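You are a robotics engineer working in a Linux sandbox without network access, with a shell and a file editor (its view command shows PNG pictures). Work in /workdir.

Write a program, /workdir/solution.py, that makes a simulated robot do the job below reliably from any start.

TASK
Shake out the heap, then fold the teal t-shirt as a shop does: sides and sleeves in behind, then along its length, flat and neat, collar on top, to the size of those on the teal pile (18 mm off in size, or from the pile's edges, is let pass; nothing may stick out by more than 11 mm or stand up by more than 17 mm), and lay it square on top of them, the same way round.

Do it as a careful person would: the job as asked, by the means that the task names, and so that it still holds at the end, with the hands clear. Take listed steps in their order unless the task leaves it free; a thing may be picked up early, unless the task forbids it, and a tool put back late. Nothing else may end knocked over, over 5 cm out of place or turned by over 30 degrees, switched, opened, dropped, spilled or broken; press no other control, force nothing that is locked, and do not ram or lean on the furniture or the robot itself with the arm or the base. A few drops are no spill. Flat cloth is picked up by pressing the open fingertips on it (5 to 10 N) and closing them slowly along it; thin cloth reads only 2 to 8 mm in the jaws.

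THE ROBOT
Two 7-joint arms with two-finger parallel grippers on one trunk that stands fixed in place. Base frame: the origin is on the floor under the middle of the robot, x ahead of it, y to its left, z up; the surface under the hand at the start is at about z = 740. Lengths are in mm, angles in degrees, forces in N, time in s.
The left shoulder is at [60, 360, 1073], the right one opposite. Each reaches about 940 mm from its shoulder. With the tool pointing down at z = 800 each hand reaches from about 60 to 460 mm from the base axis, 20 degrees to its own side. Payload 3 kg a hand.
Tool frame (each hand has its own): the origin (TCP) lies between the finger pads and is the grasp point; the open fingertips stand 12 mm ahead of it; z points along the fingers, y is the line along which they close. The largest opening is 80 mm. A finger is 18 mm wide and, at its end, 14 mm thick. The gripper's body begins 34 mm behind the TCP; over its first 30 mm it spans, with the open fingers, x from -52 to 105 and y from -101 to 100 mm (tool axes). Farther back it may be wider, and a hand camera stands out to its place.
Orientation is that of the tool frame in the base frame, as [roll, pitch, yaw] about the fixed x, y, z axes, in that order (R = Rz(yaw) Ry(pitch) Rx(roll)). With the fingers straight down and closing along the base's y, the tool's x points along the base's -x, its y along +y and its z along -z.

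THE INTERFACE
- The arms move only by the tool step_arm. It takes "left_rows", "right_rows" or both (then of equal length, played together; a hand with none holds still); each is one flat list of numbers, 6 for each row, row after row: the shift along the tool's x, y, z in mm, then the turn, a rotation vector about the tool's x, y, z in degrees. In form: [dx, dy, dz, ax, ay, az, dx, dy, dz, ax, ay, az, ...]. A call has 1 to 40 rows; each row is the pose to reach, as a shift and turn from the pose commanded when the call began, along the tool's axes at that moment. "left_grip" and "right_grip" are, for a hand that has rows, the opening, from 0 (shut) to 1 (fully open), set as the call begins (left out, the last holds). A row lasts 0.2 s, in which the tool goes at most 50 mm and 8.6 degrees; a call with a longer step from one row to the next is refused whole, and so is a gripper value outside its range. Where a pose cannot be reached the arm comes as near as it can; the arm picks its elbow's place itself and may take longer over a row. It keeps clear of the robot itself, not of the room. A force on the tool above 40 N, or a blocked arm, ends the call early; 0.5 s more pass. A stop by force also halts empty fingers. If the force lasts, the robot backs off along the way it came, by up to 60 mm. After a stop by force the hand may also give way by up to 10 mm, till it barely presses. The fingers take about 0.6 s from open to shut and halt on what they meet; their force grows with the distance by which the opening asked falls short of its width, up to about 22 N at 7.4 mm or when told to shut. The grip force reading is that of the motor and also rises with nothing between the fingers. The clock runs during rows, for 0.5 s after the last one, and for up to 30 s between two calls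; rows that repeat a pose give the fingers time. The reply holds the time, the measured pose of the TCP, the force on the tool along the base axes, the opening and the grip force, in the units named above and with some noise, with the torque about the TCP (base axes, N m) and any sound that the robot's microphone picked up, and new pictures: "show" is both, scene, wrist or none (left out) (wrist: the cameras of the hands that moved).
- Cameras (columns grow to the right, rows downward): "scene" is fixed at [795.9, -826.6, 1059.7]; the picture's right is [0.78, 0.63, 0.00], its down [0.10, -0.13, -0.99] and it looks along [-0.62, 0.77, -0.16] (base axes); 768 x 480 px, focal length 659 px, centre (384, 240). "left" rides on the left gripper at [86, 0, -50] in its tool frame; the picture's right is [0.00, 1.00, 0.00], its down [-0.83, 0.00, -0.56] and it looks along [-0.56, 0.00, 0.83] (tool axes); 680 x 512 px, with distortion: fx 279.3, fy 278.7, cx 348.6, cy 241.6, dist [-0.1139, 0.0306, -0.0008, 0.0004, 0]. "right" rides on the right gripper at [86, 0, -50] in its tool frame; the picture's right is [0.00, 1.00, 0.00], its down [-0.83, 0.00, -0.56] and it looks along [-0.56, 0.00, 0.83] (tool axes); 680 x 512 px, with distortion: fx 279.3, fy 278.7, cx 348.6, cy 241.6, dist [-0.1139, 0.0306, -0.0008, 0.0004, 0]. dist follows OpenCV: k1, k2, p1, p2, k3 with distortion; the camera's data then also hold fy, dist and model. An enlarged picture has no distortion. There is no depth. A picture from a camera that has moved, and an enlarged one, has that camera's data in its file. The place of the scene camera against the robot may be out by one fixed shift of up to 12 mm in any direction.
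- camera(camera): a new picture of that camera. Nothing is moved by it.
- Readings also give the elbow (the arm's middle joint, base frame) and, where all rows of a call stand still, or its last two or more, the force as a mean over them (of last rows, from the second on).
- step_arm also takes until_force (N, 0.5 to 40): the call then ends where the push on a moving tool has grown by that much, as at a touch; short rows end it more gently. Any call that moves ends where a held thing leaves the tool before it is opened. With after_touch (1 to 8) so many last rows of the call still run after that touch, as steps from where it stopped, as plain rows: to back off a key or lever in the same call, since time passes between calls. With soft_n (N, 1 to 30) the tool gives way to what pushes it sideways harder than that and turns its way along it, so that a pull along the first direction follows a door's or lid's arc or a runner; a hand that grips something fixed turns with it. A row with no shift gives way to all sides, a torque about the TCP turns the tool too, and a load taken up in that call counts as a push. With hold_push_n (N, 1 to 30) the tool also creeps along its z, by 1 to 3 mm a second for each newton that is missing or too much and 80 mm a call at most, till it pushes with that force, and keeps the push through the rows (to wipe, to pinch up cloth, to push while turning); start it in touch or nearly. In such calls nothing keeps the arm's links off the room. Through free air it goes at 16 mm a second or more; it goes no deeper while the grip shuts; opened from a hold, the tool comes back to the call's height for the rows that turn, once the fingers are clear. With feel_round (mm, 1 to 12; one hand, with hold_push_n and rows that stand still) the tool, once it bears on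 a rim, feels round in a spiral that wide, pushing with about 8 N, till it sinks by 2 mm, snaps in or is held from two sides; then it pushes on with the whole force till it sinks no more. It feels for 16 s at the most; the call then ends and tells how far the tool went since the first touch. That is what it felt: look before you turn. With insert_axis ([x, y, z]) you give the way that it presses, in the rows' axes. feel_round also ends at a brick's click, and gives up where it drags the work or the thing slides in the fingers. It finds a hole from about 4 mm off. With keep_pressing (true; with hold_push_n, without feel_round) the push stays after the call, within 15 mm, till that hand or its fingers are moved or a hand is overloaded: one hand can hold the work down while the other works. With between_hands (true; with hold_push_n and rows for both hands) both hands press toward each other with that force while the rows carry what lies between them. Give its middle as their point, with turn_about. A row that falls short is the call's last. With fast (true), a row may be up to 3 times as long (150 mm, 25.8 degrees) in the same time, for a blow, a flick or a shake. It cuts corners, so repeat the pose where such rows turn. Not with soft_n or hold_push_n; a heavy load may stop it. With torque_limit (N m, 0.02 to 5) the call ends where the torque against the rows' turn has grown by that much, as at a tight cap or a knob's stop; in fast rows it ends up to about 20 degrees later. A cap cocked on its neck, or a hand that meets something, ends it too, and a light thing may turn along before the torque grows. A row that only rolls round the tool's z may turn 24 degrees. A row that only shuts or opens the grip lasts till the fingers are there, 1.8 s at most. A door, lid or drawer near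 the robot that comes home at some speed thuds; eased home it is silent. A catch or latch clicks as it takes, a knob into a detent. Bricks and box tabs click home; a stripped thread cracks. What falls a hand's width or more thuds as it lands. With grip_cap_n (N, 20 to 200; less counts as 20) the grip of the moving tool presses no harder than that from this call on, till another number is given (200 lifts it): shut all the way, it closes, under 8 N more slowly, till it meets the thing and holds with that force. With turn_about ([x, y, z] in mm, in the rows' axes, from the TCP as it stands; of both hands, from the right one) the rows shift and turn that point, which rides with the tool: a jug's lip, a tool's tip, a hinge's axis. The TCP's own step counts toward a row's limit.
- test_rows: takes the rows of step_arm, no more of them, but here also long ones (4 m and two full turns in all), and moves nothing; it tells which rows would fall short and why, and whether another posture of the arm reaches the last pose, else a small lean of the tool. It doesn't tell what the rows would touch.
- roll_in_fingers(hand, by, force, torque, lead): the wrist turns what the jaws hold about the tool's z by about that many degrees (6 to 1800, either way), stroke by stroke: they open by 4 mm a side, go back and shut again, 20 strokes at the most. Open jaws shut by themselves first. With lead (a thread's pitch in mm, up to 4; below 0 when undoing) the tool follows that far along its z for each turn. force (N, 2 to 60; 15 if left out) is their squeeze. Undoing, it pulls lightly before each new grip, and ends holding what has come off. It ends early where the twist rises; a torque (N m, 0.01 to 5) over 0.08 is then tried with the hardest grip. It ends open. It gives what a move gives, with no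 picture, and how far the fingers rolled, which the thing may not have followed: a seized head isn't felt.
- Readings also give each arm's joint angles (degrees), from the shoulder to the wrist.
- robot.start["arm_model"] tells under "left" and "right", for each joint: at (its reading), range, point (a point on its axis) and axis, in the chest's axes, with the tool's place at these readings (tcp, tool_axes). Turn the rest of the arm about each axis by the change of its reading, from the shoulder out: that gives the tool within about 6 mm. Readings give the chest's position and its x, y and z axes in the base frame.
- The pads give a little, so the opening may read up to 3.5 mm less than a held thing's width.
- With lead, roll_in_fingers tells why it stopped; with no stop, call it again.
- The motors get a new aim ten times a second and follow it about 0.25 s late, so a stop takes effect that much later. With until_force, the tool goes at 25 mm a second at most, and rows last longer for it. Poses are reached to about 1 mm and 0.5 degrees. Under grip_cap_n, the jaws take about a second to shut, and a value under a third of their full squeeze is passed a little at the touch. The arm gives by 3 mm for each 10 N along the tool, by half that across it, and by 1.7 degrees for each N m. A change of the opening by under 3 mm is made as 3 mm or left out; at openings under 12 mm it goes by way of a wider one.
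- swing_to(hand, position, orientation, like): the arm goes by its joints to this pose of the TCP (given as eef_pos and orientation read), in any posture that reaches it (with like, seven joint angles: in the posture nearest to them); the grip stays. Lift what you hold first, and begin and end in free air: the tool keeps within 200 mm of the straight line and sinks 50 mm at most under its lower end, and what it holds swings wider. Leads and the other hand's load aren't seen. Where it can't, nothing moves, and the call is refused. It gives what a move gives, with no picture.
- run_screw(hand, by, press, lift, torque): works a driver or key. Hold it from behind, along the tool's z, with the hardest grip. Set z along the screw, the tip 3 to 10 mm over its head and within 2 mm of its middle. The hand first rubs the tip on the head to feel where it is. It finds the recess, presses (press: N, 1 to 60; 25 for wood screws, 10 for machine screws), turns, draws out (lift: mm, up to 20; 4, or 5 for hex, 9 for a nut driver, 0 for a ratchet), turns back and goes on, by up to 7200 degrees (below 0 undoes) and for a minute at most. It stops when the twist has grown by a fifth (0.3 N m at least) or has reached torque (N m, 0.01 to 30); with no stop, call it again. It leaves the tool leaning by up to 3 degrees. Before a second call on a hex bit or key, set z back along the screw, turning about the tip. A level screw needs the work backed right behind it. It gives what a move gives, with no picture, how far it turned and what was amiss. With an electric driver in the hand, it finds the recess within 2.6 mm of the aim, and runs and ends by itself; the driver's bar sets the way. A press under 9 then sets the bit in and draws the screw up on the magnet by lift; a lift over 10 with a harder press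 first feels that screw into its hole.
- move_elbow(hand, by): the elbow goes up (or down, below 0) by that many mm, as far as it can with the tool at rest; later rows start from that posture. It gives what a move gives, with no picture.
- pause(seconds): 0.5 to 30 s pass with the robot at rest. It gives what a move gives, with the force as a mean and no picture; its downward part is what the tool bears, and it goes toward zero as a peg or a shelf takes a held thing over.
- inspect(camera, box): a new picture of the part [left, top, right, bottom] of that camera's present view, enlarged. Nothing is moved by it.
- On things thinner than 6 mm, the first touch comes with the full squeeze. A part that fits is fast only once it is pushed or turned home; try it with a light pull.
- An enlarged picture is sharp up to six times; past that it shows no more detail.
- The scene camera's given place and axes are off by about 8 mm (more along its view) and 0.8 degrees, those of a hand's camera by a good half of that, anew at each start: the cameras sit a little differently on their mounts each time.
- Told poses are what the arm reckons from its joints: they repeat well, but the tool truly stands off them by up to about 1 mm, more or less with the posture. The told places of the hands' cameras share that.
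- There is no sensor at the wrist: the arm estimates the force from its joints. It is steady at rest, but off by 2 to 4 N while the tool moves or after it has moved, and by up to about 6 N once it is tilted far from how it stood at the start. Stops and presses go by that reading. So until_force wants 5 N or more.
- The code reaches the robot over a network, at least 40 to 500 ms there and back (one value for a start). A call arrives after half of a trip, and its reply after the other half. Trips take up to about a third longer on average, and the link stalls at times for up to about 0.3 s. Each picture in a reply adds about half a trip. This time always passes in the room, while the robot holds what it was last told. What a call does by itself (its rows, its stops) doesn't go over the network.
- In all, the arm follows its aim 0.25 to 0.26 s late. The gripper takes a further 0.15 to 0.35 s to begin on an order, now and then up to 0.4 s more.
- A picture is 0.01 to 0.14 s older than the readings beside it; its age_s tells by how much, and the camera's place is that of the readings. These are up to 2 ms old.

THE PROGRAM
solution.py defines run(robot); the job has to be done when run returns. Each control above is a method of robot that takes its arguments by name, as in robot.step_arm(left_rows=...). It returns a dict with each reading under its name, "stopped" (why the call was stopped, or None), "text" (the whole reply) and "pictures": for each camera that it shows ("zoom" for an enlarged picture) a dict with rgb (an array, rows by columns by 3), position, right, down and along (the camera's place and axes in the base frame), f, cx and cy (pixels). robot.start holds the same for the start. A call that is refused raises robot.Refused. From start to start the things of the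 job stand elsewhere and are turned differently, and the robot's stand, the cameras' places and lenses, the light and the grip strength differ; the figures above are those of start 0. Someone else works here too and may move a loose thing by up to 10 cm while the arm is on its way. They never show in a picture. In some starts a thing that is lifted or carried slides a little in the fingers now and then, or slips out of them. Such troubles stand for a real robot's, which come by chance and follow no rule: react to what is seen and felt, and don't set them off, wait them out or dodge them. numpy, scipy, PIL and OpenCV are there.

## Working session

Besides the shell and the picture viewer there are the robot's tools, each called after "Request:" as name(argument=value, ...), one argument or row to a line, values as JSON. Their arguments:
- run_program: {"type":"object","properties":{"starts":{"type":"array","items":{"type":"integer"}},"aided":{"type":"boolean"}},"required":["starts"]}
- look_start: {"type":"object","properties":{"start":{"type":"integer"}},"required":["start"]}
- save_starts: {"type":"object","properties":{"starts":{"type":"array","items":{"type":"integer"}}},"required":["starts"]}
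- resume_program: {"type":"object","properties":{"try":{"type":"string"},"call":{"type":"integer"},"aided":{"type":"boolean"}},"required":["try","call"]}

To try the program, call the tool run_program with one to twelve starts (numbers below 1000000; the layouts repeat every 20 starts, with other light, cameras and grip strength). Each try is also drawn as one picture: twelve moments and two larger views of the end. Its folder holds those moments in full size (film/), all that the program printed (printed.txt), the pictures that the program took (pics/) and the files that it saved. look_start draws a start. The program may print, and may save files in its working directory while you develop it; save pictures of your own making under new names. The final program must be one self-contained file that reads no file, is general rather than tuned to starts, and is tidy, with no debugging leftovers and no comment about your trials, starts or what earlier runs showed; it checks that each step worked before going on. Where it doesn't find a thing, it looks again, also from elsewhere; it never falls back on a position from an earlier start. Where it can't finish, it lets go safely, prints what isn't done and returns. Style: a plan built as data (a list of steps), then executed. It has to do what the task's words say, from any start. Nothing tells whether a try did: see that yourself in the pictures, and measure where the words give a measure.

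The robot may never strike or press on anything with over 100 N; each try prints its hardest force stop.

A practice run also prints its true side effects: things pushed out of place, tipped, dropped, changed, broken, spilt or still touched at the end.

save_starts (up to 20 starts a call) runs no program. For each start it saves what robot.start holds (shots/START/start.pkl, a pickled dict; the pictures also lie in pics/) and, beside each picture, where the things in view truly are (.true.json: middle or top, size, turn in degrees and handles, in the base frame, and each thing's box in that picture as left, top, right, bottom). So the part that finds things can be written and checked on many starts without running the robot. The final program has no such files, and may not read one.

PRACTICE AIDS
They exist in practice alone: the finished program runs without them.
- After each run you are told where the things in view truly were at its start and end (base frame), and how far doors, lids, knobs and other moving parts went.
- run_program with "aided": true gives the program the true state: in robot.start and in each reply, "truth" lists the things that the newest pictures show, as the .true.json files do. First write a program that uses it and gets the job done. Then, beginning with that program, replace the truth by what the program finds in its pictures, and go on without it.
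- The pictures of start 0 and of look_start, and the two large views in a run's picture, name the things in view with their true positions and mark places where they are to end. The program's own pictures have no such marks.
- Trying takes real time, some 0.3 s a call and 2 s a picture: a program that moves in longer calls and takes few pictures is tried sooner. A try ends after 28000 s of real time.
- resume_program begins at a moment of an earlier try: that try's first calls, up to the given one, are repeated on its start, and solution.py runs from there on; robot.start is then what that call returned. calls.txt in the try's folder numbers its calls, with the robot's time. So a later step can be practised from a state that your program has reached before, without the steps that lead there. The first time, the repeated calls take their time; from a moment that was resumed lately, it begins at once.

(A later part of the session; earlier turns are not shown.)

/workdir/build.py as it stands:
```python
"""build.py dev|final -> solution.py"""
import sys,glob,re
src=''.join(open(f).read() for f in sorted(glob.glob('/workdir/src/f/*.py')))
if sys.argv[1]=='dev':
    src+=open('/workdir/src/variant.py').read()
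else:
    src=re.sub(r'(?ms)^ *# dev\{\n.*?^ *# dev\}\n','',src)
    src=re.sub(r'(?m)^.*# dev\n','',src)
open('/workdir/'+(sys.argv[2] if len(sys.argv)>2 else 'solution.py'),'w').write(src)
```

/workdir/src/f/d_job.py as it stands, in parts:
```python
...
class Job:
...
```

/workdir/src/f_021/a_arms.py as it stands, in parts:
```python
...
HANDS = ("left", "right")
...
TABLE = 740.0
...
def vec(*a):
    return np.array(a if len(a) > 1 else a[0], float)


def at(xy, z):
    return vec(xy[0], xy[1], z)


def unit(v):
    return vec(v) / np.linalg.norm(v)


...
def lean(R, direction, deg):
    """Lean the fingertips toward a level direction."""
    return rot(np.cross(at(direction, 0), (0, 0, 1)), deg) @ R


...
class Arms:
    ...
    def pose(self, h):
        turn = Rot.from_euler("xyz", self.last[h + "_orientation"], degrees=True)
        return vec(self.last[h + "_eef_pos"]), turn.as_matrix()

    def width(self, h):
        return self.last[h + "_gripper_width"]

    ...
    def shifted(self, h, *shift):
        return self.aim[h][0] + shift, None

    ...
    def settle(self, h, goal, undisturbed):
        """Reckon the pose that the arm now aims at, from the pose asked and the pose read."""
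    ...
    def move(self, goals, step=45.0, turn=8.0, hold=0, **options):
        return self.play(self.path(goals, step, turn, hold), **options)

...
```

```bash
cd /workdir; for f in runs/028_start*/log.txt; do echo $f; grep -h "^PACKET\|^OUTLINE\|^FAILED\|^STRIP\|^FOLD\|widths" $f | cut -c1-130; done
```

```text
runs/028_start122/log.txt
FOLD left [15.0, 14.0, 12.0, 11.0, 10.0, 8.0, 7.0, 6.0, 6.0, 4.0, 4.0, 4.0, 6.0, 6.0, 6.0, 6.0, 6.0, 4.0] 115
FOLD right [-6.0, -4.0, -2.0, -3.0, -1.0, -1.0, 0.0, 0.0, -0.0, 2.0, 1.0, 1.0, 1.0, -2.0, -2.0, -2.0, -5.0, -6.0] 102
STRIP [519.  20.] -178.5 478 209
   widths [208, 210, 210, 210, 208, 208, 208, 208, 210, 208, 207, 196, 187]
PACKET [650.  26.] -0.7 238 226 0.94 [2.0, 5.0, 3.0, 5.0]
FAILED fold the shirt along its length the packet measures 238 x 226 mm
runs/028_start124/log.txt
FOLD left [6.0, 6.0, 7.0, 8.0, 8.0, 9.0, 10.0, 10.0, 11.0, 11.0, 10.0, 11.0, 10.0, 8.0, 9.0, 10.0, 8.0, 9.0, 10.0] 112
FOLD right [-8.0, -7.0, -8.0, -7.0, -6.0, -8.0, -6.0, -6.0, -7.0, -5.0, -7.0, -6.0, -5.0, -6.0, -5.0, -6.0, -4.0, -6.0, -7.0] 97
STRIP [529.  23.] 176.6 477 205
   widths [196, 198, 200, 202, 204, 206, 206, 206, 206, 206, 207, 206, 198]
PACKET [658.  25.] -2.1 222 224 0.92 [4.0, 11.0, 2.0, 2.0]
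PACKET [658.  25.] -2.0 223 224 0.92 [4.0, 10.0, 2.0, 2.0]
OUTLINE laid [-16.6, 19.2, 12.7, 9.0] [([378.0, 38.0, 771.0], -4.0, 0), ([405.0, 29.0, 750.0], -3.0, 0)]
FAILED lay the shirt on the pile the shirt's edges lie [-17.0, 19.0, 13.0, 9.0] mm outside the pile's
OUTLINE done [] [([515.0, -651.0, 771.0], 15.0, 0), ([543.0, -644.0, 750.0], 16.0, 0)]
FOLD left [6.0, 8.0, 9.0, 9.0, 11.0, 10.0, 10.0, 10.0, 9.0, 7.0, 7.0, 4.0, 2.0, 2.0, -1.0, -1.0, -1.0, -4.0, -4.0] 110
FOLD right [-9.0, -7.0, -5.0, -5.0, -3.0, -1.0, 1.0, 3.0, 3.0, 3.0, 3.0, 3.0, 3.0, 5.0, 5.0, 5.0, 5.0, 5.0, 1.0] 106
STRIP [532.  10.] -178.7 480 208
   widths [192, 200, 204, 205, 210, 212, 212, 212, 208, 208, 205, 201, 203]
PACKET [661.  12.] -0.1 233 219 0.96 [3.0, 2.0, 1.0, 3.0]
PACKET [661.  12.] 0.0 233 219 0.96 [2.0, 3.0, 1.0, 3.0]
OUTLINE laid [-8.2, 6.0, -1.0, 11.9] [([387.0, 12.0, 771.0], -1.0, 0), ([410.0, 8.0, 750.0], 0.0, 0)]
OUTLINE smooth [-8.2, 5.9, 6.1, 10.0] [([387.0, 12.0, 771.0], -1.0, 0), ([410.0, 8.0, 750.0], 0.0, 0)]
OUTLINE done [] [([517.0, -649.0, 771.0], 12.0, 0), ([539.0, -641.0, 750.0], 13.0, 0)]
runs/028_start125/log.txt
FOLD left [-2.0, -1.0, -1.0, 0.0, 2.0, 1.0, 1.0, 2.0, 2.0, 2.0, 1.0, 1.0, 0.0, -0.0, -1.0, -1.0, -2.0, -2.0, -0.0] 103
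FOLD right [-7.0, -6.0, -5.0, -4.0, -2.0, -1.0, 0.0, 0.0, 0.0, 0.0, 0.0, 0.0, 1.0, 1.0, 1.0, 1.0, 1.0, 1.0, -2.0] 103
STRIP [529.  11.] 179.6 478 202
   widths [190, 192, 195, 199, 201, 203, 203, 203, 203, 203, 203, 199, 189]
PACKET [655.  10.] -0.1 221 203 0.97 [2.0, 2.0, 1.0, 3.0]
PACKET [655.   9.] -0.3 221 202 0.98 [2.0, 1.0, 1.0, 2.0]
OUTLINE laid [-2.3, -4.6, -7.2, 5.3] [([391.0, 9.0, 771.0], 1.0, 0), ([399.0, 5.0, 750.0], -1.0, 0)]
OUTLINE smooth [-2.3, -4.5, -4.3, 5.4] [([391.0, 9.0, 771.0], 1.0, 0), ([399.0, 5.0, 750.0], -1.0, 0)]
OUTLINE done [] [([514.0, -674.0, 771.0], 7.0, 0), ([526.0, -674.0, 750.0], 5.0, 0)]
runs/028_start127/log.txt
FOLD left [-1.0, -1.0, -2.0, -0.0, -1.0, -1.0, -2.0, -0.0, -1.0, -1.0, -2.0, -2.0, -4.0, -5.0, -6.0, -6.0, -7.0, -6.0, -7.0] 100
FOLD right [2.0, 4.0, 4.0, 7.0, 7.0, 7.0, 6.0, 5.0, 5.0, 6.0, 8.0, 8.0, 8.0, 8.0, 8.0, 7.0, 6.0, 7.0, 7.0] 110
STRIP [528.  19.] -174.2 474 205
   widths [196, 201, 204, 204, 206, 206, 206, 206, 204, 204, 206, 202, 191]
PACKET [660.  32.] 8.4 230 213 0.96 [2.0, 3.0, 1.0, 4.0]
PACKET [660.  32.] 8.4 230 213 0.96 [2.0, 2.0, 1.0, 4.0]
OUTLINE laid [-1.6, 5.1, -2.7, 2.0] [([391.0, -8.0, 771.0], 8.0, 0), ([403.0, -6.0, 750.0], 7.0, 0)]
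OUTLINE smooth [-1.3, 5.4, 5.6, 1.1] [([391.0, -8.0, 771.0], 9.0, 0), ([403.0, -6.0, 750.0], 7.0, 0)]
OUTLINE done [] [([493.0, -638.0, 771.0], 0.0, 0), ([499.0, -643.0, 750.0], -2.0, 0)]
runs/028_start129/log.txt
FAILED lay the shirt out face down the shirt would not lie flat
runs/028_start130/log.txt
FOLD left [-0.0, -0.0, -0.0, 1.0, 2.0, 1.0, 2.0, 0.0, 1.0, 1.0, -0.0, -2.0, -3.0, -4.0, -3.0, -4.0, -3.0, -4.0, -3.0] 102
FOLD right [-7.0, -6.0, -5.0, -3.0, -2.0, -1.0, -0.0, -0.0, 1.0, 2.0, 3.0, 1.0, -0.0, 0.0, -1.0, -2.0, 0.0, -1.0, -2.0] 103
STRIP [522.  20.] 178.3 479 200
   widths [191, 194, 197, 199, 202, 203, 204, 202, 200, 197, 201, 196, 188]
PACKET [656.  13.] -1.6 237 206 0.97 [3.0, 3.0, 1.0, 2.0]
PACKET [656.  13.] -1.5 237 206 0.97 [3.0, 2.0, 2.0, 2.0]
OUTLINE laid [-12.7, 1.9, 4.9, 0.9] [([384.0, 21.0, 771.0], -1.0, 0), ([392.0, 15.0, 750.0], -3.0, 0)]
OUTLINE smooth [-10.6, 0.7, 6.9, 0.8] [([384.0, 21.0, 771.0], -1.0, 0), ([392.0, 15.0, 750.0], -3.0, 0)]
OUTLINE done [] [([491.0, -619.0, 771.0], -8.0, 0), ([497.0, -632.0, 750.0], -11.0, 0)]
runs/028_start131/log.txt
FOLD left [1.0, 1.0, 2.0, 4.0, 4.0, 3.0, 3.0, 3.0, 4.0, 2.0, 2.0, 3.0, 2.0, 2.0, 2.0, 3.0, 3.0, 3.0, 4.0] 107
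FOLD right [-2.0, -1.0, -1.0, 0.0, -1.0, -2.0, -0.0, -1.0, 0.0, -0.0, -1.0, -2.0, -2.0, -3.0, -4.0, -7.0, -8.0, -8.0, -9.0] 101
STRIP [529.  12.] -179.4 479 202
   widths [195, 200, 201, 201, 203, 205, 203, 204, 199, 199, 199, 199, 193]
PACKET [661.  12.] 1.0 231 207 0.98 [0.0, 1.0, 0.0, 2.0]
PACKET [661.  12.] 0.9 231 207 0.98 [2.0, 1.0, 0.0, 2.0]
OUTLINE laid [-5.8, -1.0, -1.3, 4.2] [([389.0, 7.0, 771.0], 2.0, 0), ([398.0, 3.0, 750.0], -1.0, 0)]
OUTLINE smooth [-5.9, 0.1, 6.1, 4.3] [([389.0, 7.0, 771.0], 2.0, 0), ([398.0, 3.0, 750.0], -1.0, 0)]
OUTLINE done [] [([485.0, -675.0, 771.0], -17.0, 0), ([490.0, -683.0, 750.0], -20.0, 0)]
runs/028_start132/log.txt
FOLD left [-5.0, -4.0, -3.0, -1.0, -0.0, 1.0, 0.0, 2.0, 0.0, 2.0, 1.0, -0.0, -1.0, -2.0, -2.0, -1.0, 0.0, -1.0, -4.0] 102
FOLD right [2.0, 3.0, 5.0, 6.0, 6.0, 5.0, 5.0, 5.0, 6.0, 5.0, 5.0, 6.0, 4.0, 4.0, 3.0, 2.0, 2.0, -2.0, -2.0] 107
STRIP [531.  25.] -176.5 479 205
   widths [195, 198, 204, 206, 206, 208, 208, 208, 206, 204, 202, 198, 192]
PACKET [656.  32.] 0.9 230 213 0.97 [3.0, 1.0, 1.0, 1.0]
PACKET [656.  32.] 0.8 230 213 0.97 [3.0, 1.0, 1.0, 1.0]
OUTLINE laid [-8.1, 2.6, 5.3, 7.7] [([388.0, 26.0, 771.0], 2.0, 0), ([396.0, 22.0, 750.0], 0.0, 0)]
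OUTLINE smooth [-9.0, 2.7, 6.3, 7.9] [([388.0, 26.0, 771.0], 2.0, 0), ([396.0, 22.0, 750.0], 0.0, 0)]
OUTLINE done [] [([501.0, -637.0, 771.0], -14.0, 0), ([506.0, -648.0, 750.0], -16.0, 0)]
runs/028_start133/log.txt
FAILED shake out the heap stopped in row 1 (left hand): the force on the tool passed its limit at 40 N (the readings are from afte
FOLD left [1.0, 2.0, 1.0, 2.0, 4.0, 4.0, 4.0, 5.0, 4.0, 3.0, 3.0, 3.0, 1.0, 2.0, 2.0, 2.0, 2.0, 4.0, 2.0] 106
FOLD right [4.0, 3.0, 3.0, 4.0, 4.0, 3.0, 1.0, 0.0, -0.0, 1.0, 0.0, -0.0, -2.0, -3.0, -4.0, -4.0, -4.0, -7.0, -9.0] 103
STRIP [528.  41.] -179.9 475 205
   widths [204, 204, 205, 208, 206, 204, 206, 204, 202, 202, 200, 198, 196]
PACKET [652.  43.] -2.2 234 217 0.94 [5.0, 3.0, 2.0, 3.0]
PACKET [652.  43.] -2.3 234 217 0.94 [5.0, 3.0, 2.0, 3.0]
OUTLINE laid [-8.8, 6.6, 1.1, 3.6] [([378.0, 52.0, 771.0], -1.0, 0), ([387.0, 46.0, 750.0], -3.0, 0)]
OUTLINE smooth [-8.4, 6.6, 3.1, 3.6] [([378.0, 52.0, 771.0], -1.0, 0), ([387.0, 46.0, 750.0], -3.0, 0)]
OUTLINE done [] [([450.0, -684.0, 771.0], -9.0, 0), ([458.0, -697.0, 750.0], -12.0, 0)]
runs/028_start134/log.txt
FOLD left [1.0, 1.0, 3.0, 3.0, 4.0, 5.0, 4.0, 2.0, 2.0, 0.0, 0.0, 0.0, -2.0, -2.0, 0.0, 0.0, 2.0, 2.0, 2.0] 104
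FOLD right [-2.0, -1.0, -1.0, -1.0, -1.0, 0.0, 0.0, 0.0, 2.0, 2.0, 1.0, 1.0, 1.0, 0.0, -0.0, -0.0, -1.0, -1.0, -5.0] 102
STRIP [530.  35.] -179.7 471 204
   widths [196, 200, 202, 204, 204, 205, 204, 204, 202, 204, 206, 202, 196]
PACKET [667.  36.] -0.2 229 212 0.97 [4.0, 1.0, 1.0, 2.0]
PACKET [667.  36.] -0.3 229 212 0.97 [5.0, 1.0, 1.0, 2.0]
OUTLINE laid [-12.5, 4.9, -0.1, 7.0] [([398.0, 36.0, 771.0], 1.0, 0), ([406.0, 31.0, 750.0], -1.0, 0)]
OUTLINE smooth [-12.7, 4.9, 5.9, 6.9] [([398.0, 36.0, 771.0], 1.0, 0), ([406.0, 31.0, 750.0], -1.0, 0)]
OUTLINE done [] [([554.0, -674.0, 771.0], -7.0, 0), ([561.0, -686.0, 750.0], -9.0, 0)]
runs/028_start136/log.txt
FOLD left [-5.0, -4.0, -4.0, -2.0, -3.0, -4.0, -2.0, -1.0, 1.0, 1.0, -0.0, 1.0, 1.0, 0.0, 2.0, 1.0, 1.0, 0.0, 2.0] 104
FOLD right [2.0, 2.0, 0.0, 0.0, 2.0, 3.0, 3.0, 3.0, 3.0, 4.0, 1.0, 2.0, 0.0, 0.0, -2.0, -1.0, -2.0, -3.0, -9.0] 104
STRIP [540.   5.] 178.1 479 202
   widths [196, 196, 198, 200, 202, 206, 204, 206, 202, 204, 202, 194, 178]
PACKET [664.   0.] -1.8 226 206 0.96 [2.0, 4.0, 2.0, 2.0]
PACKET [664.  -0.] -2.0 226 205 0.96 [1.0, 2.0, 2.0, 2.0]
OUTLINE laid [4.6, 18.7, -4.6, -5.4] [([399.0, 7.0, 771.0], -2.0, 0), ([411.0, 1.0, 750.0], -3.0, 0)]
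FAILED lay the shirt on the pile the shirt's edges lie [5.0, 19.0, -5.0, -5.0] mm outside the pile's
OUTLINE done [] [([537.0, -723.0, 771.0], 26.0, 0), ([551.0, -726.0, 750.0], 25.0, 0)]
FOLD left [-9.0, -8.0, -8.0, -7.0, -5.0, -4.0, -2.0, -2.0, -1.0, -1.0, -0.0, -1.0, -1.0, -2.0, -2.0, -0.0, 1.0, 0.0, 2.0] 104
FOLD right [6.0, 6.0, 6.0, 7.0, 6.0, 5.0, 5.0, 5.0, 5.0, 4.0, 4.0, 2.0, 2.0, 2.0, 2.0, 0.0, 0.0, -1.0, -1.0] 106
STRIP [538.  11.] 177.5 480 202
   widths [192, 196, 199, 200, 204, 204, 204, 204, 204, 204, 204, 204, 194]
PACKET [676.   8.] -7.1 226 208 0.97 [1.0, 2.0, 1.0, 2.0]
PACKET [676.   8.] -6.9 226 208 0.97 [2.0, 2.0, 1.0, 2.0]
OUTLINE laid [-5.3, 0.9, -3.2, 0.8] [([416.0, 40.0, 771.0], -7.0, 0), ([425.0, 29.0, 750.0], -7.0, 0)]
OUTLINE smooth [-7.2, 0.2, -0.3, 1.0] [([416.0, 40.0, 771.0], -7.0, 0), ([425.0, 29.0, 750.0], -7.0, 0)]
OUTLINE done [] [([532.0, -725.0, 771.0], 24.0, 0), ([542.0, -726.0, 750.0], 24.0, 0)]
runs/028_start137/log.txt
FOLD left [19.0, 18.0, 19.0, 19.0, 16.0, 17.0, 17.0, 14.0, 12.0, 13.0, 12.0, 10.0, 11.0, 10.0, 10.0, 11.0, 10.0, 12.0, 10.0] 123
FAILED fold one side in the fold is off its line
FOLD left [-2.0, -2.0, 2.0, 3.0, 4.0, 3.0, 4.0, 5.0, 4.0, 6.0, 4.0, 4.0, 5.0, 4.0, 3.0, 4.0, 5.0, 6.0, 5.0] 108
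FOLD right [-5.0, -4.0, -4.0, -5.0, -5.0, -6.0, -5.0, -5.0, -6.0, -7.0, -7.0, -8.0, -10.0, -11.0, -13.0, -12.0, -14.0, -15.0, -16.
STRIP [528.  27.] 176.6 480 195
   widths [190, 194, 196, 197, 198, 198, 198, 198, 192, 192, 192, 190, 190]
PACKET [665.  19.] -4.6 237 196 0.95 [3.0, 2.0, 2.0, 2.0]
PACKET [665.  19.] -4.7 237 196 0.95 [3.0, 2.0, 2.0, 2.0]
OUTLINE laid [-8.1, -7.5, 0.8, -3.9] [([398.0, 39.0, 771.0], -3.0, 0), ([406.0, 31.0, 750.0], -5.0, 0)]
OUTLINE smooth [-6.1, -7.1, 5.5, -3.6] [([398.0, 39.0, 771.0], -3.0, 0), ([406.0, 31.0, 750.0], -5.0, 0)]
OUTLINE done [] [([561.0, -662.0, 771.0], 22.0, 0), ([571.0, -662.0, 750.0], 20.0, 0)]
```

```bash
cd /workdir; for f in runs/028_start*/log.txt; do echo $f; grep -h "^STATE\|^   next\|^TROUBLE\|^MISSED" $f | cut -c1-110; done
```

```text
runs/028_start122/log.txt
STATE diagonal area 67420.0 w104-430 m14.3 L205 r276,191 False print False
   next tip [[460.0, -4.0]]
STATE tip area 81812.0 w171-422 m10.5 L241 r215,265 False print True
   next tip [[406.0, 40.0]]
STATE tip area 111896.0 w349-476 m4.7 L298 r249,282 False print False
   next sleeves [[410.0, -96.0], [728.0, 288.0]]
STATE sleeves area 127128.0 w340-456 m7.7 L361 r188,276 False print False
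   next hem [[396.0, 188.0], [398.0, -146.0]]
STATE hem area 146020.0 w294-310 m2.3 L468 r231,214 True print False
runs/028_start124/log.txt
STATE diagonal area 124256.0 w320-482 m5.0 L324 r237,284 False print False
   next sleeves [[356.0, -90.0], [704.0, 298.0]]
STATE sleeves area 128036.0 w345-453 m7.1 L357 r206,280 False print False
   next hem [[408.0, 204.0], [386.0, -130.0]]
STATE hem area 169272.0 w342-345 m3.6 L486 r213,260 True print False
MISSED edge
STATE diagonal area 41460.0 w143-190 m53.5 L176 r72,157 False print False
   next tip [[366.0, 378.0]]
STATE tip area 88336.0 w195-483 m7.6 L287 r185,225 False print False
   next tip [[470.0, 122.0]]
STATE tip area 94028.0 w180-498 m13.6 L250 r282,239 False print False
   next tip [[474.0, 132.0]]
STATE tip area 94628.0 w232-464 m13.1 L274 r245,222 False print True
   next tip [[466.0, -24.0]]
STATE tip area 101932.0 w274-490 m5.8 L266 r257,271 False print False
   next sleeves [[728.0, -188.0], [442.0, 222.0]]
TROUBLE stopped in row 1 (right hand): the force on the tool passed its limit at 40 N (the readings are from a
STATE failed area 102148.0 w276-488 m5.8 L266 r257,275 False print False
   next tip [[442.0, 220.0]]
STATE tip area 129032.0 w350-449 m7.8 L388 r287,215 False print False
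   next hem [[368.0, 194.0], [406.0, -140.0]]
STATE hem area 170340.0 w340-346 m3.8 L486 r256,252 True print False
MISSED edge
runs/028_start125/log.txt
STATE diagonal area 117264.0 w340-458 m5.0 L312 r217,301 False print False
   next sleeves [[364.0, -92.0], [720.0, 284.0]]
STATE sleeves area 126544.0 w344-436 m7.6 L349 r251,221 False print False
   next hem [[404.0, 206.0], [382.0, -132.0]]
STATE hem area 169444.0 w342-346 m3.7 L486 r266,210 True print False
runs/028_start127/log.txt
STATE diagonal area 66848.0 w40-445 m11.9 L200 r286,221 False print False
   next tip [[478.0, 2.0]]
STATE tip area 105332.0 w310-457 m5.7 L278 r313,220 False print False
   next sleeves [[720.0, -274.0], [430.0, 100.0]]
STATE sleeves area 128576.0 w340-416 m8.3 L389 r286,215 False print False
   next hem [[388.0, 174.0], [434.0, -164.0]]
STATE hem area 165908.0 w332-339 m3.6 L482 r261,223 True print False
runs/028_start129/log.txt
STATE diagonal area 96552.0 w249-464 m7.4 L257 r226,259 False print False
   next sleeves [[728.0, 288.0], [426.0, -6.0]]
STATE sleeves area 132032.0 w318-364 m7.5 L391 r209,217 False print False
   next hem [[352.0, 186.0], [396.0, -144.0]]
STATE hem area 163984.0 w338-346 m2.3 L483 r174,263 True print False
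   next hem [[774.0, 190.0], [776.0, -150.0]]
STATE hem area 164960.0 w344-348 m1.8 L479 r181,230 True print False
   next hem [[760.0, 212.0], [762.0, -134.0]]
STATE hem area 163072.0 w340-346 m1.5 L478 r182,219 True print False
   next hem [[760.0, 198.0], [764.0, -140.0]]
STATE hem area 160344.0 w336-338 m1.6 L475 r182,223 True print False
   next hem [[756.0, 210.0], [766.0, -122.0]]
STATE hem area 160168.0 w336-342 m3.3 L480 r185,213 True print False
   next hem [[758.0, 210.0], [766.0, -132.0]]
STATE hem area 157128.0 w330-336 m3.8 L476 r187,213 True print False
   next hem [[754.0, 212.0], [768.0, -118.0]]
STATE hem area 161296.0 w336-342 m4.0 L483 r187,210 True print False
   next hem [[772.0, 192.0], [758.0, -152.0]]
STATE hem area 161132.0 w336-342 m4.4 L483 r181,212 True print False
   next hem [[766.0, 192.0], [758.0, -154.0]]
STATE hem area 163564.0 w340-342 m2.2 L484 r190,219 True print False
   next hem [[768.0, 192.0], [758.0, -148.0]]
STATE hem area 159452.0 w327-332 m1.8 L480 r195,213 True print False
   next hem [[756.0, 186.0], [754.0, -134.0]]
runs/028_start130/log.txt
STATE diagonal area 106440.0 w319-469 m6.5 L310 r212,307 False print False
   next sleeves [[426.0, -90.0], [740.0, 284.0]]
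TROUBLE stopped in row 1 (left hand): the force on the tool passed its limit at 40 N (the readings are from af
STATE failed area 106020.0 w314-466 m6.0 L306 r216,301 False print False
   next tip [[714.0, -256.0]]
TROUBLE stopped in row 1 (right hand): the force on the tool passed its limit at 40 N (the readings are from a
STATE failed area 106208.0 w313-464 m6.0 L306 r217,298 False print False
   next sleeves [[436.0, -98.0], [744.0, 286.0]]
STATE sleeves area 126660.0 w343-437 m7.8 L375 r203,296 False print False
   next hem [[420.0, 194.0], [402.0, -142.0]]
STATE hem area 173176.0 w340-345 m3.0 L486 r260,260 True print False
runs/028_start131/log.txt
STATE diagonal area 112968.0 w307-466 m5.9 L302 r245,290 False print False
   next sleeves [[412.0, -98.0], [708.0, 330.0]]
STATE sleeves area 124996.0 w344-421 m8.1 L352 r200,292 False print False
   next hem [[412.0, 208.0], [378.0, -122.0]]
STATE hem area 171640.0 w341-344 m2.1 L487 r215,262 True print False
runs/028_start132/log.txt
STATE diagonal area 129868.0 w335-436 m7.4 L383 r218,282 False print False
   next hem [[422.0, 234.0], [374.0, -96.0]]
STATE hem area 170280.0 w336-345 m3.0 L485 r250,257 True print False
MISSED edge
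MISSED edge
runs/028_start133/log.txt
STATE diagonal area 46664.0 w0-282 m11.7 L212 r166,126 False print True
   next tip [[364.0, -308.0]]
STATE tip area 79904.0 w143-476 m8.0 L234 r261,239 False print True
   next tip [[446.0, -18.0]]
STATE tip area 85512.0 w195-471 m11.9 L259 r245,272 False print True
   next tip [[456.0, 54.0]]
STATE tip area 92704.0 w180-447 m10.7 L247 r265,181 False print False
   next sleeves [[474.0, -114.0], [738.0, 266.0]]
STATE sleeves area 112580.0 w286-422 m7.0 L364 r217,254 False print False
   next sleeves [[728.0, -204.0], [738.0, 260.0]]
STATE sleeves area 133360.0 w332-376 m6.9 L372 r227,231 False print False
   next hem [[366.0, 216.0], [362.0, -122.0]]
STATE hem area 163540.0 w325-338 m2.8 L480 r212,265 True print False
runs/028_start134/log.txt
STATE diagonal area 93308.0 w231-472 m7.2 L247 r225,269 False print False
   next sleeves [[736.0, 294.0], [446.0, -12.0]]
STATE sleeves area 110512.0 w282-351 m6.4 L369 r216,137 False print False
   next tip [[392.0, 68.0]]
STATE tip area 59796.0 w46-289 m10.0 L205 r312,145 False print False
   next tip [[522.0, -72.0]]
STATE tip area 94424.0 w250-486 m6.8 L256 r261,268 False print True
   next sleeves [[712.0, -258.0], [434.0, 140.0]]
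STATE sleeves area 123020.0 w310-369 m7.2 L367 r188,246 False print False
   next hem [[414.0, 184.0], [398.0, -152.0]]
STATE hem area 162552.0 w327-339 m2.0 L473 r263,215 True print True
   next cuff [[372.0, -188.0]]
STATE cuff area 98892.0 w273-454 m7.4 L280 r219,286 False print False
   next sleeves [[738.0, 266.0], [398.0, -36.0]]
STATE sleeves area 123784.0 w308-386 m6.3 L371 r215,230 False print False
   next hem [[418.0, 232.0], [402.0, -102.0]]
STATE hem area 165892.0 w330-336 m3.1 L478 r221,261 True print False
MISSED edge
runs/028_start136/log.txt
STATE diagonal area 109528.0 w311-460 m6.1 L295 r230,283 False print False
   next sleeves [[414.0, -94.0], [720.0, 320.0]]
STATE sleeves area 126920.0 w347-450 m7.5 L360 r218,285 False print False
   next hem [[416.0, 210.0], [388.0, -126.0]]
STATE hem area 164944.0 w336-338 m5.8 L489 r207,250 True print False
STATE diagonal area 35548.0 w97-173 m47.1 L214 r61,115 False print False
   next tip [[382.0, 472.0]]
STATE tip area 124024.0 w348-454 m7.1 L348 r228,222 False print False
   next hem [[412.0, 210.0], [398.0, -130.0]]
TROUBLE the shirt slipped out
STATE failed area 30348.0 w0-198 m34.7 L200 r86,108 False print False
   next tip [[394.0, 88.0]]
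STATE tip area 98488.0 w263-441 m6.4 L273 r218,172 False print False
   next sleeves [[426.0, 2.0], [648.0, 258.0]]
STATE sleeves area 111748.0 w273-345 m5.5 L369 r130,202 False print True
   next tip [[386.0, 38.0]]
STATE tip area 94640.0 w248-486 m15.6 L250 r268,252 False print True
   next sleeves [[592.0, -226.0], [426.0, 30.0]]
STATE sleeves area 136436.0 w345-493 m7.0 L377 r245,215 False print False
   next hem [[410.0, 190.0], [396.0, -136.0]]
STATE hem area 174424.0 w342-344 m2.0 L484 r268,258 True print True
   next cuff [[406.0, -232.0]]
STATE cuff area 110688.0 w319-463 m5.6 L295 r222,283 False print False
   next sleeves [[422.0, -74.0], [714.0, 310.0]]
STATE sleeves area 123436.0 w338-417 m7.8 L380 r208,294 False print False
   next hem [[454.0, 224.0], [404.0, -100.0]]
STATE hem area 169140.0 w339-342 m3.2 L488 r230,260 True print False
runs/028_start137/log.txt
STATE diagonal area 78204.0 w98-468 m13.7 L215 r244,277 False print True
   next tip [[448.0, 50.0]]
STATE tip area 113440.0 w326-492 m6.9 L307 r243,305 False print False
   next sleeves [[398.0, -118.0], [724.0, 282.0]]
STATE sleeves area 132688.0 w346-410 m7.6 L365 r245,282 False print False
   next hem [[394.0, 196.0], [384.0, -140.0]]
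STATE hem area 171740.0 w345-347 m2.3 L486 r222,262 True print False
MISSED edge
MISSED edge
STATE diagonal area 141528.0 w285-291 m3.8 L485 r119,249 True print False
   next hem [[764.0, 142.0], [758.0, -150.0]]
STATE hem area 156788.0 w322-326 m7.4 L486 r207,199 False print False
   next sleeves [[354.0, 226.0], [372.0, -180.0]]
STATE sleeves area 134400.0 w339-434 m7.3 L387 r186,158 False print False
   next hem [[380.0, 184.0], [382.0, -156.0]]
STATE hem area 169084.0 w342-346 m2.7 L488 r225,209 True print False
MISSED edge
```

```bash
cd /workdir; for f in runs/028_start*/log.txt runs/021_start*/log.txt; do grep -B9 -A12 "^MISSED edge" $f | grep -v "^--" | grep -A2 "pinch:6\|pinch:13\|MISSED" | grep -v "^--\|let_go" | sed 's/ q=.*//; s/wall.*//' | sed "s|^|${f:5:12} |"; done | cut -c1-120 | head -150
```

```text
028_start124 #64 pinch:6  t=183.1 
028_start124    l p=[759.5, 169.3, 754.5] err=7.5/0.2 F=[-0.3, 1.3, 5.7] w=22.4
028_start124    r p=[376.1, 233.5, 756.4] err=6.1/0.3 F=[-0.7, -0.8, 5.4] w=22.4
028_start124 #65 pinch:13  t=185.0 
028_start124    l p=[759.1, 159.1, 754.5] err=1.6/0.5 F=[-0.7, 0.6, 5.4] w=2.1
028_start124    r p=[375.5, 223.3, 757.1] err=1.9/0.4 F=[-1.3, 1.1, 5.2] w=0.0
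028_start124 MISSED edge
028_start124    l p=[758.7, 159.1, 789.6] err=3.8/0.1 F=[0.2, -0.2, -0.9] w=40.0
028_start124 #68 pinch:6  t=193.1 
028_start124    l p=[758.7, 161.9, 754.5] err=7.0/0.4 F=[-0.4, 1.1, 8.8] w=25.2
028_start124    r p=[375.3, 224.9, 756.0] err=5.6/0.3 F=[-0.1, -1.5, 5.8] w=25.2
028_start124 #69 pinch:13  t=194.6 
028_start124    l p=[758.4, 150.6, 754.5] err=2.3/0.2 F=[-0.1, 3.1, 8.4] w=2.3
028_start124    r p=[374.6, 213.5, 756.2] err=1.6/0.2 F=[-0.7, 1.9, 5.9] w=3.9
028_start124 #318 pinch:6  t=965.0 
028_start124    l p=[314.0, 91.3, 758.1] err=4.1/0.2 F=[-0.7, -0.4, 2.7] w=33.8
028_start124    r p=[319.7, -80.7, 757.0] err=5.3/0.5 F=[-0.5, -1.3, 4.9] w=34.3
028_start124 #319 pinch:13  t=966.7 
028_start124    l p=[330.3, 92.4, 757.1] err=1.4/0.2 F=[-1.8, -0.3, 4.9] w=0.0
028_start124    r p=[336.6, -79.5, 757.1] err=1.2/0.3 F=[-3.4, 0.6, 8.6] w=2.6
028_start124 MISSED edge
028_start124    l p=[331.5, 92.3, 795.5] err=1.1/0.1 F=[-0.1, -0.2, 0.1] w=40.0
028_start124 #322 pinch:6  t=974.7 
028_start124    l p=[323.4, 90.8, 757.2] err=5.1/0.2 F=[-0.5, 0.9, 5.8] w=36.9
028_start124    r p=[328.5, -80.0, 757.2] err=4.4/0.3 F=[-0.5, -0.5, 5.8] w=36.4
028_start124 #323 pinch:13  t=976.5 
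028_start124    l p=[340.7, 91.2, 757.3] err=1.8/0.3 F=[-2.6, -0.7, 6.3] w=1.8
028_start124    r p=[345.9, -79.2, 757.3] err=1.8/0.1 F=[-2.3, 0.4, 6.0] w=2.3
028_start132 #68 pinch:6  t=207.0 
028_start132    l p=[316.0, 97.4, 756.5] err=5.3/0.2 F=[-1.0, 0.4, 4.3] w=34.3
028_start132    r p=[325.3, -73.1, 757.5] err=4.7/0.3 F=[-0.6, -0.9, 6.4] w=33.7
028_start132 #69 pinch:13  t=208.9 
028_start132    l p=[331.8, 98.2, 756.2] err=1.5/0.3 F=[-3.5, -0.9, 7.0] w=0.0
028_start132    r p=[340.6, -71.7, 757.3] err=2.1/0.4 F=[-2.0, 0.4, 9.1] w=4.3
028_start132 MISSED edge
028_start132    l p=[332.8, 98.0, 794.3] err=0.7/0.3 F=[-0.3, -1.0, -0.4] w=39.9
028_start132 #72 pinch:6  t=217.4 
028_start132    l p=[323.8, 98.3, 756.7] err=5.6/0.1 F=[-1.3, -0.3, 3.0] w=37.0
028_start132    r p=[335.6, -73.8, 757.2] err=5.1/0.5 F=[-1.1, -1.1, 6.8] w=36.6
028_start132 #73 pinch:13  t=219.3 
028_start132    l p=[340.8, 99.2, 756.0] err=1.6/0.1 F=[-3.1, 0.7, 7.1] w=0.0
028_start132    r p=[353.1, -72.9, 757.5] err=2.1/0.2 F=[-2.5, 0.2, 4.9] w=2.6
028_start132 MISSED edge
028_start132    l p=[342.0, 99.4, 794.3] err=0.7/0.1 F=[-0.1, -1.5, -0.9] w=39.9
028_start132 #76 pinch:6  t=228.1 
028_start132    l p=[336.7, 99.5, 756.5] err=5.8/0.3 F=[-1.3, -1.1, 3.4] w=41.9
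028_start132    r p=[345.8, -72.2, 757.9] err=4.0/0.2 F=[-0.7, -0.6, 5.3] w=42.6
028_start132 #77 pinch:13  t=230.7 
028_start132    l p=[357.3, 100.3, 756.2] err=0.7/0.3 F=[-0.4, -1.0, 5.6] w=5.3
028_start132    r p=[366.4, -70.7, 757.7] err=1.0/0.3 F=[-1.6, -0.9, 6.1] w=4.0
028_start134 #186 pinch:6  t=517.1 
028_start134    l p=[316.1, 121.3, 756.4] err=4.8/0.3 F=[0.3, -0.5, 5.7] w=33.6
028_start134    r p=[324.5, -52.3, 756.8] err=5.8/0.3 F=[-0.8, -0.5, 5.6] w=33.6
028_start134 #187 pinch:13  t=518.7 
028_start134    l p=[332.3, 121.5, 756.5] err=1.4/0.3 F=[0.5, -1.6, 6.4] w=0.0
028_start134    r p=[340.4, -52.0, 756.9] err=1.8/0.2 F=[-2.9, 1.5, 6.2] w=3.2
028_start134 MISSED edge
028_start134    l p=[332.2, 121.7, 793.9] err=1.3/0.4 F=[1.2, -1.2, -0.6] w=40.0
028_start134 #190 pinch:6  t=525.9 
028_start134    l p=[325.5, 119.8, 756.7] err=5.2/0.3 F=[0.2, 2.1, 4.1] w=36.8
028_start134    r p=[335.2, -52.8, 756.8] err=5.5/0.3 F=[-1.3, 0.2, 5.4] w=37.2
028_start134 #191 pinch:13  t=527.6 
028_start134    l p=[344.0, 118.9, 756.6] err=0.9/0.2 F=[-0.5, 0.1, 6.3] w=1.6
028_start134    r p=[352.8, -52.2, 757.3] err=2.0/0.4 F=[-2.4, 1.5, 4.9] w=4.0
028_start137 #89 pinch:6  t=279.9 
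028_start137    l p=[744.4, 189.1, 758.4] err=3.1/0.2 F=[1.0, -0.7, 2.2] w=21.6
028_start137    r p=[360.3, 237.5, 757.2] err=5.3/0.3 F=[0.0, -0.9, 3.4] w=21.8
028_start137 #90 pinch:13  t=281.3 
028_start137    l p=[744.4, 178.0, 757.1] err=1.3/0.1 F=[-0.7, -0.2, 4.1] w=0.0
028_start137    r p=[360.9, 227.3, 757.2] err=1.0/0.3 F=[0.7, 2.4, 3.0] w=0.0
028_start137 MISSED edge
028_start137    l p=[744.5, 177.9, 798.4] err=2.1/0.2 F=[0.9, -1.4, 2.8] w=40.0
028_start137 #93 pinch:6  t=287.6 
028_start137    l p=[744.9, 180.5, 757.6] err=4.4/0.1 F=[-0.6, -2.5, 3.3] w=25.0
028_start137    r p=[360.1, 227.8, 756.4] err=4.8/0.3 F=[0.6, -1.1, 4.3] w=25.2
028_start137 #94 pinch:13  t=289.2 
028_start137    l p=[744.8, 168.1, 755.2] err=1.8/0.1 F=[-0.8, 0.2, 4.0] w=0.0
028_start137    r p=[359.6, 216.2, 756.6] err=1.3/0.2 F=[0.8, -0.1, 6.6] w=2.6
028_start137 MISSED edge
028_start137    l p=[744.3, 169.2, 793.6] err=1.5/0.2 F=[0.9, 0.2, 2.7] w=40.0
028_start137 #97 pinch:6  t=296.2 
028_start137    l p=[744.2, 167.1, 757.3] err=5.1/0.4 F=[-0.3, -1.7, 1.9] w=29.9
028_start137    r p=[361.0, 216.0, 756.5] err=5.7/0.2 F=[-0.4, -1.6, 5.4] w=30.7
028_start137 #98 pinch:13  t=297.8 
028_start137    l p=[744.9, 152.0, 755.4] err=2.0/0.1 F=[1.3, -0.6, 4.9] w=2.6
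028_start137    r p=[360.9, 202.2, 756.6] err=1.5/0.2 F=[0.6, 1.7, 6.5] w=3.4
028_start137 #144 pinch:6  t=432.0 
028_start137    l p=[756.4, 178.9, 756.9] err=4.9/0.2 F=[1.2, -0.8, 3.2] w=21.6
028_start137    r p=[374.5, 249.6, 756.5] err=5.2/0.4 F=[-0.9, -2.3, 5.2] w=22.1
028_start137 #145 pinch:13  t=433.4 
028_start137    l p=[755.8, 168.4, 756.6] err=0.6/0.1 F=[-0.1, 0.7, 3.4] w=2.1
028_start137    r p=[373.6, 239.6, 756.8] err=1.6/0.1 F=[0.1, 1.3, 7.3] w=0.0
028_start137 MISSED edge
028_start137    l p=[755.3, 167.6, 796.0] err=1.1/0.2 F=[-0.3, -1.3, 2.2] w=40.0
028_start137 #148 pinch:6  t=440.9 
028_start137    l p=[755.5, 170.7, 756.1] err=5.4/0.3 F=[-0.1, -2.7, 2.8] w=25.2
028_start137    r p=[373.4, 240.3, 756.4] err=5.0/0.1 F=[1.6, -0.6, 5.0] w=25.2
028_start137 #149 pinch:13  t=443.0 
028_start137    l p=[755.5, 158.2, 755.0] err=1.2/0.4 F=[1.0, 1.0, 6.0] w=3.1
028_start137    r p=[373.1, 228.5, 756.7] err=1.5/0.2 F=[1.4, 0.4, 4.3] w=2.6
021_start100 #63 pinch:6  t=178.8 
021_start100    l p=[740.4, 194.7, 755.9] err=6.1/0.1 F=[-0.1, -0.1, 0.7] w=22.3
021_start100    r p=[354.1, 225.5, 756.5] err=6.0/0.3 F=[0.4, -1.7, 6.0] w=21.8
021_start100 #64 pinch:13  t=180.1 
021_start100    l p=[740.9, 183.9, 755.7] err=0.3/0.1 F=[-0.4, 1.2, 4.8] w=2.2
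021_start100    r p=[354.9, 214.8, 756.6] err=1.4/0.2 F=[0.1, 2.4, 4.7] w=0.0
021_start100 MISSED edge
021_start100    l p=[741.1, 183.4, 793.8] err=1.0/0.0 F=[-0.7, -0.2, 1.1] w=40.3
021_start100 #67 pinch:6  t=187.5 
021_start100    l p=[739.9, 186.0, 757.7] err=4.3/0.1 F=[-0.6, -0.4, 3.1] w=25.3
021_start100    r p=[354.2, 215.8, 756.3] err=5.3/0.2 F=[0.8, -1.0, 3.5] w=25.1
021_start100 #68 pinch:13  t=188.9 
021_start100    l p=[740.8, 173.5, 756.3] err=1.5/0.1 F=[-1.1, 1.8, 4.3] w=2.2
021_start100    r p=[354.3, 203.7, 756.1] err=0.5/0.1 F=[0.3, 2.6, 6.0] w=3.1
021_start101 #82 pinch:6  t=226.5 
021_start101    l p=[305.6, 106.1, 757.5] err=4.4/0.1 F=[-0.3, -0.6, 1.4] w=29.3
021_start101    r p=[308.4, -66.1, 757.4] err=5.0/0.2 F=[0.9, -1.8, 4.4] w=29.0
021_start101 #83 pinch:13  t=227.9 
021_start101    l p=[319.6, 106.7, 756.4] err=1.5/0.1 F=[1.1, -0.3, 4.4] w=0.0
021_start101    r p=[322.9, -65.8, 757.2] err=0.7/0.1 F=[-2.1, -0.2, 5.1] w=2.6
021_start101 MISSED edge
021_start101    l p=[320.0, 106.3, 795.3] err=0.8/0.1 F=[0.7, -1.0, 0.4] w=40.0
021_start101 #86 pinch:6  t=234.5 
021_start101    l p=[313.5, 105.9, 758.2] err=4.1/0.1 F=[-0.5, -0.8, 1.9] w=31.9
021_start101    r p=[317.7, -65.7, 757.0] err=4.7/0.2 F=[-0.4, -0.6, 3.7] w=31.6
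021_start101 #87 pinch:13  t=235.9 
021_start101    l p=[329.6, 105.2, 756.6] err=1.6/0.1 F=[0.2, 1.2, 2.9] w=0.0
021_start101    r p=[332.5, -66.2, 756.7] err=1.2/0.2 F=[-2.3, -1.4, 6.2] w=2.6
021_start101 MISSED edge
021_start101    l p=[329.2, 105.4, 796.0] err=0.7/0.2 F=[-0.2, 0.7, -0.6] w=40.0
021_start101 #90 pinch:6  t=243.3 
021_start101    l p=[326.0, 106.1, 757.0] err=4.7/0.0 F=[-0.1, -1.4, 2.9] w=37.1
021_start101    r p=[328.6, -65.5, 757.5] err=4.8/0.1 F=[2.0, -0.7, 3.4] w=36.8
021_start101 #91 pinch:13  t=244.8 
021_start101    l p=[344.3, 105.7, 756.7] err=0.4/0.3 F=[-1.9, -0.4, 6.6] w=8.4
021_start101    r p=[347.0, -65.4, 757.3] err=0.7/0.2 F=[-3.6, -0.4, 5.4] w=2.9
021_start103 #53 pinch:6  t=168.4 
021_start103    l p=[739.1, 206.9, 756.7] err=5.4/0.2 F=[-1.7, -1.1, 1.8] w=22.6
021_start103    r p=[347.9, 217.0, 755.9] err=5.8/0.1 F=[-0.5, 1.8, 5.8] w=22.2
021_start103 #54 pinch:13  t=169.8 
021_start103    l p=[739.7, 196.4, 755.3] err=1.5/0.2 F=[-1.4, 1.0, 4.0] w=3.7
021_start103    r p=[349.0, 206.8, 756.5] err=2.1/0.3 F=[1.8, 2.8, 4.6] w=0.0
021_start103 MISSED edge
021_start103    l p=[739.7, 195.5, 792.3] err=2.3/0.1 F=[-1.6, -3.1, 2.5] w=40.3
021_start103 #57 pinch:6  t=178.6 
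021_start103    l p=[738.6, 198.0, 756.5] err=5.1/0.1 F=[-1.7, -1.0, 3.2] w=25.5
021_start103    r p=[349.0, 208.6, 756.0] err=5.9/0.2 F=[1.3, 0.5, 6.8] w=25.2
021_start103 #58 pinch:13  t=180.5 
021_start103    l p=[739.9, 185.5, 756.4] err=0.4/0.2 F=[-1.9, -0.6, 5.9] w=2.6
021_start103    r p=[350.0, 196.0, 755.9] err=1.3/0.1 F=[1.6, 2.6, 7.6] w=3.3
```

```bash
cd /workdir; nproc; cp -r src/f src/f_028; cat xb.sh; cat src/exp.py | head -60; cat src/x5.py; sed -n '86,92p' runs/028_start137/calls.txt | cut -c1-220; sed -n '65,70p' runs/028_start132/calls.txt | cut -c1-220
```

```text
2
#!/bin/sh
cd /workdir; python3 build.py dev; cat src/exp.py src/$1.py >> solution.py


STATES = {
    14: dict(mounts=([1.76,2.14,-14.15,-0.32,0.14,-0.14], [0.56,0.54,2.78,-0.14,-0.38,0.47]), pile=(498.2, -246.8, 2.6), home=(538.7, -677, -7.3)),
    6: dict(mounts=([-1.91,2.61,1.93,-0.2,-0.54,0.25], [0.08,5.03,9.59,0.38,0.26,-0.26]), pile=(501.5, -246.9, 2.7), home=(540, -677, 0)),
}


def boxed(x, y, deg):
    return Box(vec(x, y), toward(deg), 226, 199)


def say(A, name):
    t = A.truth
    c = np.array(t["own_corners"])
    print(f"{name:10s} t={A.last['time']:.1f} D={np.linalg.norm(c[0] - c[1]):.0f} top={t['top_z']:.0f} H={c[:2].round().tolist()} S={c[2:].round().tolist()} N={np.round(t['neck']).tolist()}")


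def resumed(robot, k):
    job, s = Job(robot), STATES[k]
    job.mounts = dict(zip(HANDS, map(vec, s["mounts"])))
    job.pile, job.home = boxed(*s["pile"]), boxed(*s["home"])
    job.box = box_of(job.look(TABLE + 14, (450, 20, 1180)), vec(-1, 0))
    say(job.arms, "packet")
    print(job.box)
    return job


def result(job, name="laid"):
    A, pile = job.arms, job.pile
    job.pile_height = PILE_TOP + 14
    top = job.over_pile(job.pile_among)
    spans = (top.rim - pile.middle) @ frame(heading(pile.up)).T
    dump(name, top, truth=A.truth)
    log("OUTLINE", name, [], A.boxes)
    say(A, name)
    st = lambda q: [*((vec(q)[:2] - pile.middle) @ frame(heading(pile.up)).T).round().tolist(), q[2]]
    print("   spans", spans.min(0).round(), spans.max(0).round(), "corners", [st(q) for q in A.truth["corners"]])


def run(robot):
    job = Job(robot)
    A = job.arms
    m = [-1.5, -1.26, 8.46, -0.24, 0.15, 0.18, 1.18, 0.51, -7.39, -0.17, -0.12, 0.09]
    job.mounts = dict(zip(HANDS, vec(m).reshape(2, 6)))
    job.pile, job.home = boxed(394, 54.9, 0.1), boxed(481.5, -621.1, -9.4)
    job.packet = Box(vec(661, 46), toward(-2), 229, 204)
    print(attempt(job, "lay", Job.lay_on_pile))
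    say(A, "laid"); print(A.boxes)
    job.clear()
    print(attempt(job, "room", Job.make_room))
    print(A.boxes)
    shirt = job.look()
    say(A, "after")
    print(next_hold(shirt))
86 275.3 s step_arm
87 278.0 s step_arm
88 279.9 s step_arm
89 281.3 s step_arm
90 284.1 s step_arm
91 285.8 s step_arm
92 287.6 s step_arm
65 200.0 s camera
66 205.1 s step_arm
67 207.0 s step_arm
68 208.9 s step_arm
69 213.6 s step_arm
70 215.4 s step_arm
```

```bash
cd /workdir; cat > src/x6.py <<'E'


TILT = True


def run(robot):
    job = Job(robot)
    A = job.arms
    for h in HANDS:
        A.settle(h, A.pose(h), False)
    opening = round(A.width("left"))
    want = vec(0, 1) if opening < 30 else vec(-1, 0)
    outs = {h: unit(A.aim[h][1][:2, 1]) * np.sign(A.aim[h][1][:2, 1] @ want) for h in HANDS}
    heights = {h: A.pose(h)[0][2] - TABLE for h in HANDS}
    print(heights, outs)
    if TILT:
        dips = {h: np.clip(heights[h] - 13.7, 0, 5) / (opening + 14) for h in HANDS}
        r = A.move({h: (A.aim[h][0] + at(12 * d * outs[h], -d * opening / 2), lean(A.aim[h][1], -outs[h], np.degrees(d))) for h, d in dips.items()})
        print("dips", np.degrees(list(dips.values())), [(r[h + "_eef_pos"], r[h + "_orientation"], r[h + "_force"]) for h in HANDS])
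    r = A.move({h: (A.aim[h][0] + at(-outs[h] * opening / 2, 0), None) for h in HANDS}, step=4, opening=0, hold_push_n=6)
    print(r["stopped"], [(r[h + "_eef_pos"], r[h + "_force"], r[h + "_gripper_width"]) for h in HANDS])
    r = A.move({h: A.shifted(h, 0, 0, 40) for h in HANDS}, show="wrist")
    print([r[h + "_gripper_width"] for h in HANDS])
E
./xb.sh x6
```

```text
(no output)
```

Request:
resume_program(
  try="runs/028_start137",
  call=88,
  aided=true,
)

```text
start 137: the program ran to its end; ended at 284 s after 3 calls; force stops 0; side effects: class tee is still touched; picture: runs/029_start137/film.png
truly, at the start (base frame, mm): teal t-shirt middle [497.0, -275.0, 775.0], its own corners (two of the hem, then the upper outer ends) [[416.0, -270.0, 742.0], [492.0, -252.0, 741.0], [514.0, -373.0, 741.0], [436.0, -202.0, 743.0]], the middle of its top edge [588.0, -328.0, 741.0], 17% lying open; folded teal t-shirt middle [559.0, -667.0, 771.0], turned -67.0 degrees; folded teal t-shirt middle [567.0, -657.0, 750.0], turned -70.0 degrees
truly, at the end (base frame, mm): teal t-shirt middle [505.0, 18.0, 744.0], its own corners (two of the hem, then the upper outer ends) [[755.0, 178.0, 782.0], [759.0, -154.0, 753.0], [387.0, -244.0, 744.0], [348.0, 200.0, 753.0]], the middle of its top edge [283.0, 15.0, 742.0], 95% lying open; icing leaflet middle [937.0, 397.0, 873.0], turned -90.0 degrees
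{'left': np.float64(18.700000000000045), 'right': np.float64(17.200000000000045)} {'left': array([-0.00523901,  0.99998628]), 'right': array([-0.00523596,  0.99998629])}
dips [7.95774715 5.57042301] [([744.5, 191.1, 757.2], [-172.2, 0.3, -179.7], [-1.8, -0.5, 2.8]), ([360.4, 238.0, 756.0], [-174.5, 0.3, -179.7], [0.9, 1.4, 1.9])]
None [([744.8, 179.4, 756.0], [-0.4, -0.8, 3.7], 2.3), ([360.6, 228.0, 756.9], [0.8, -0.5, 3.3], 0.0)]
[2.3, 0.0]
```

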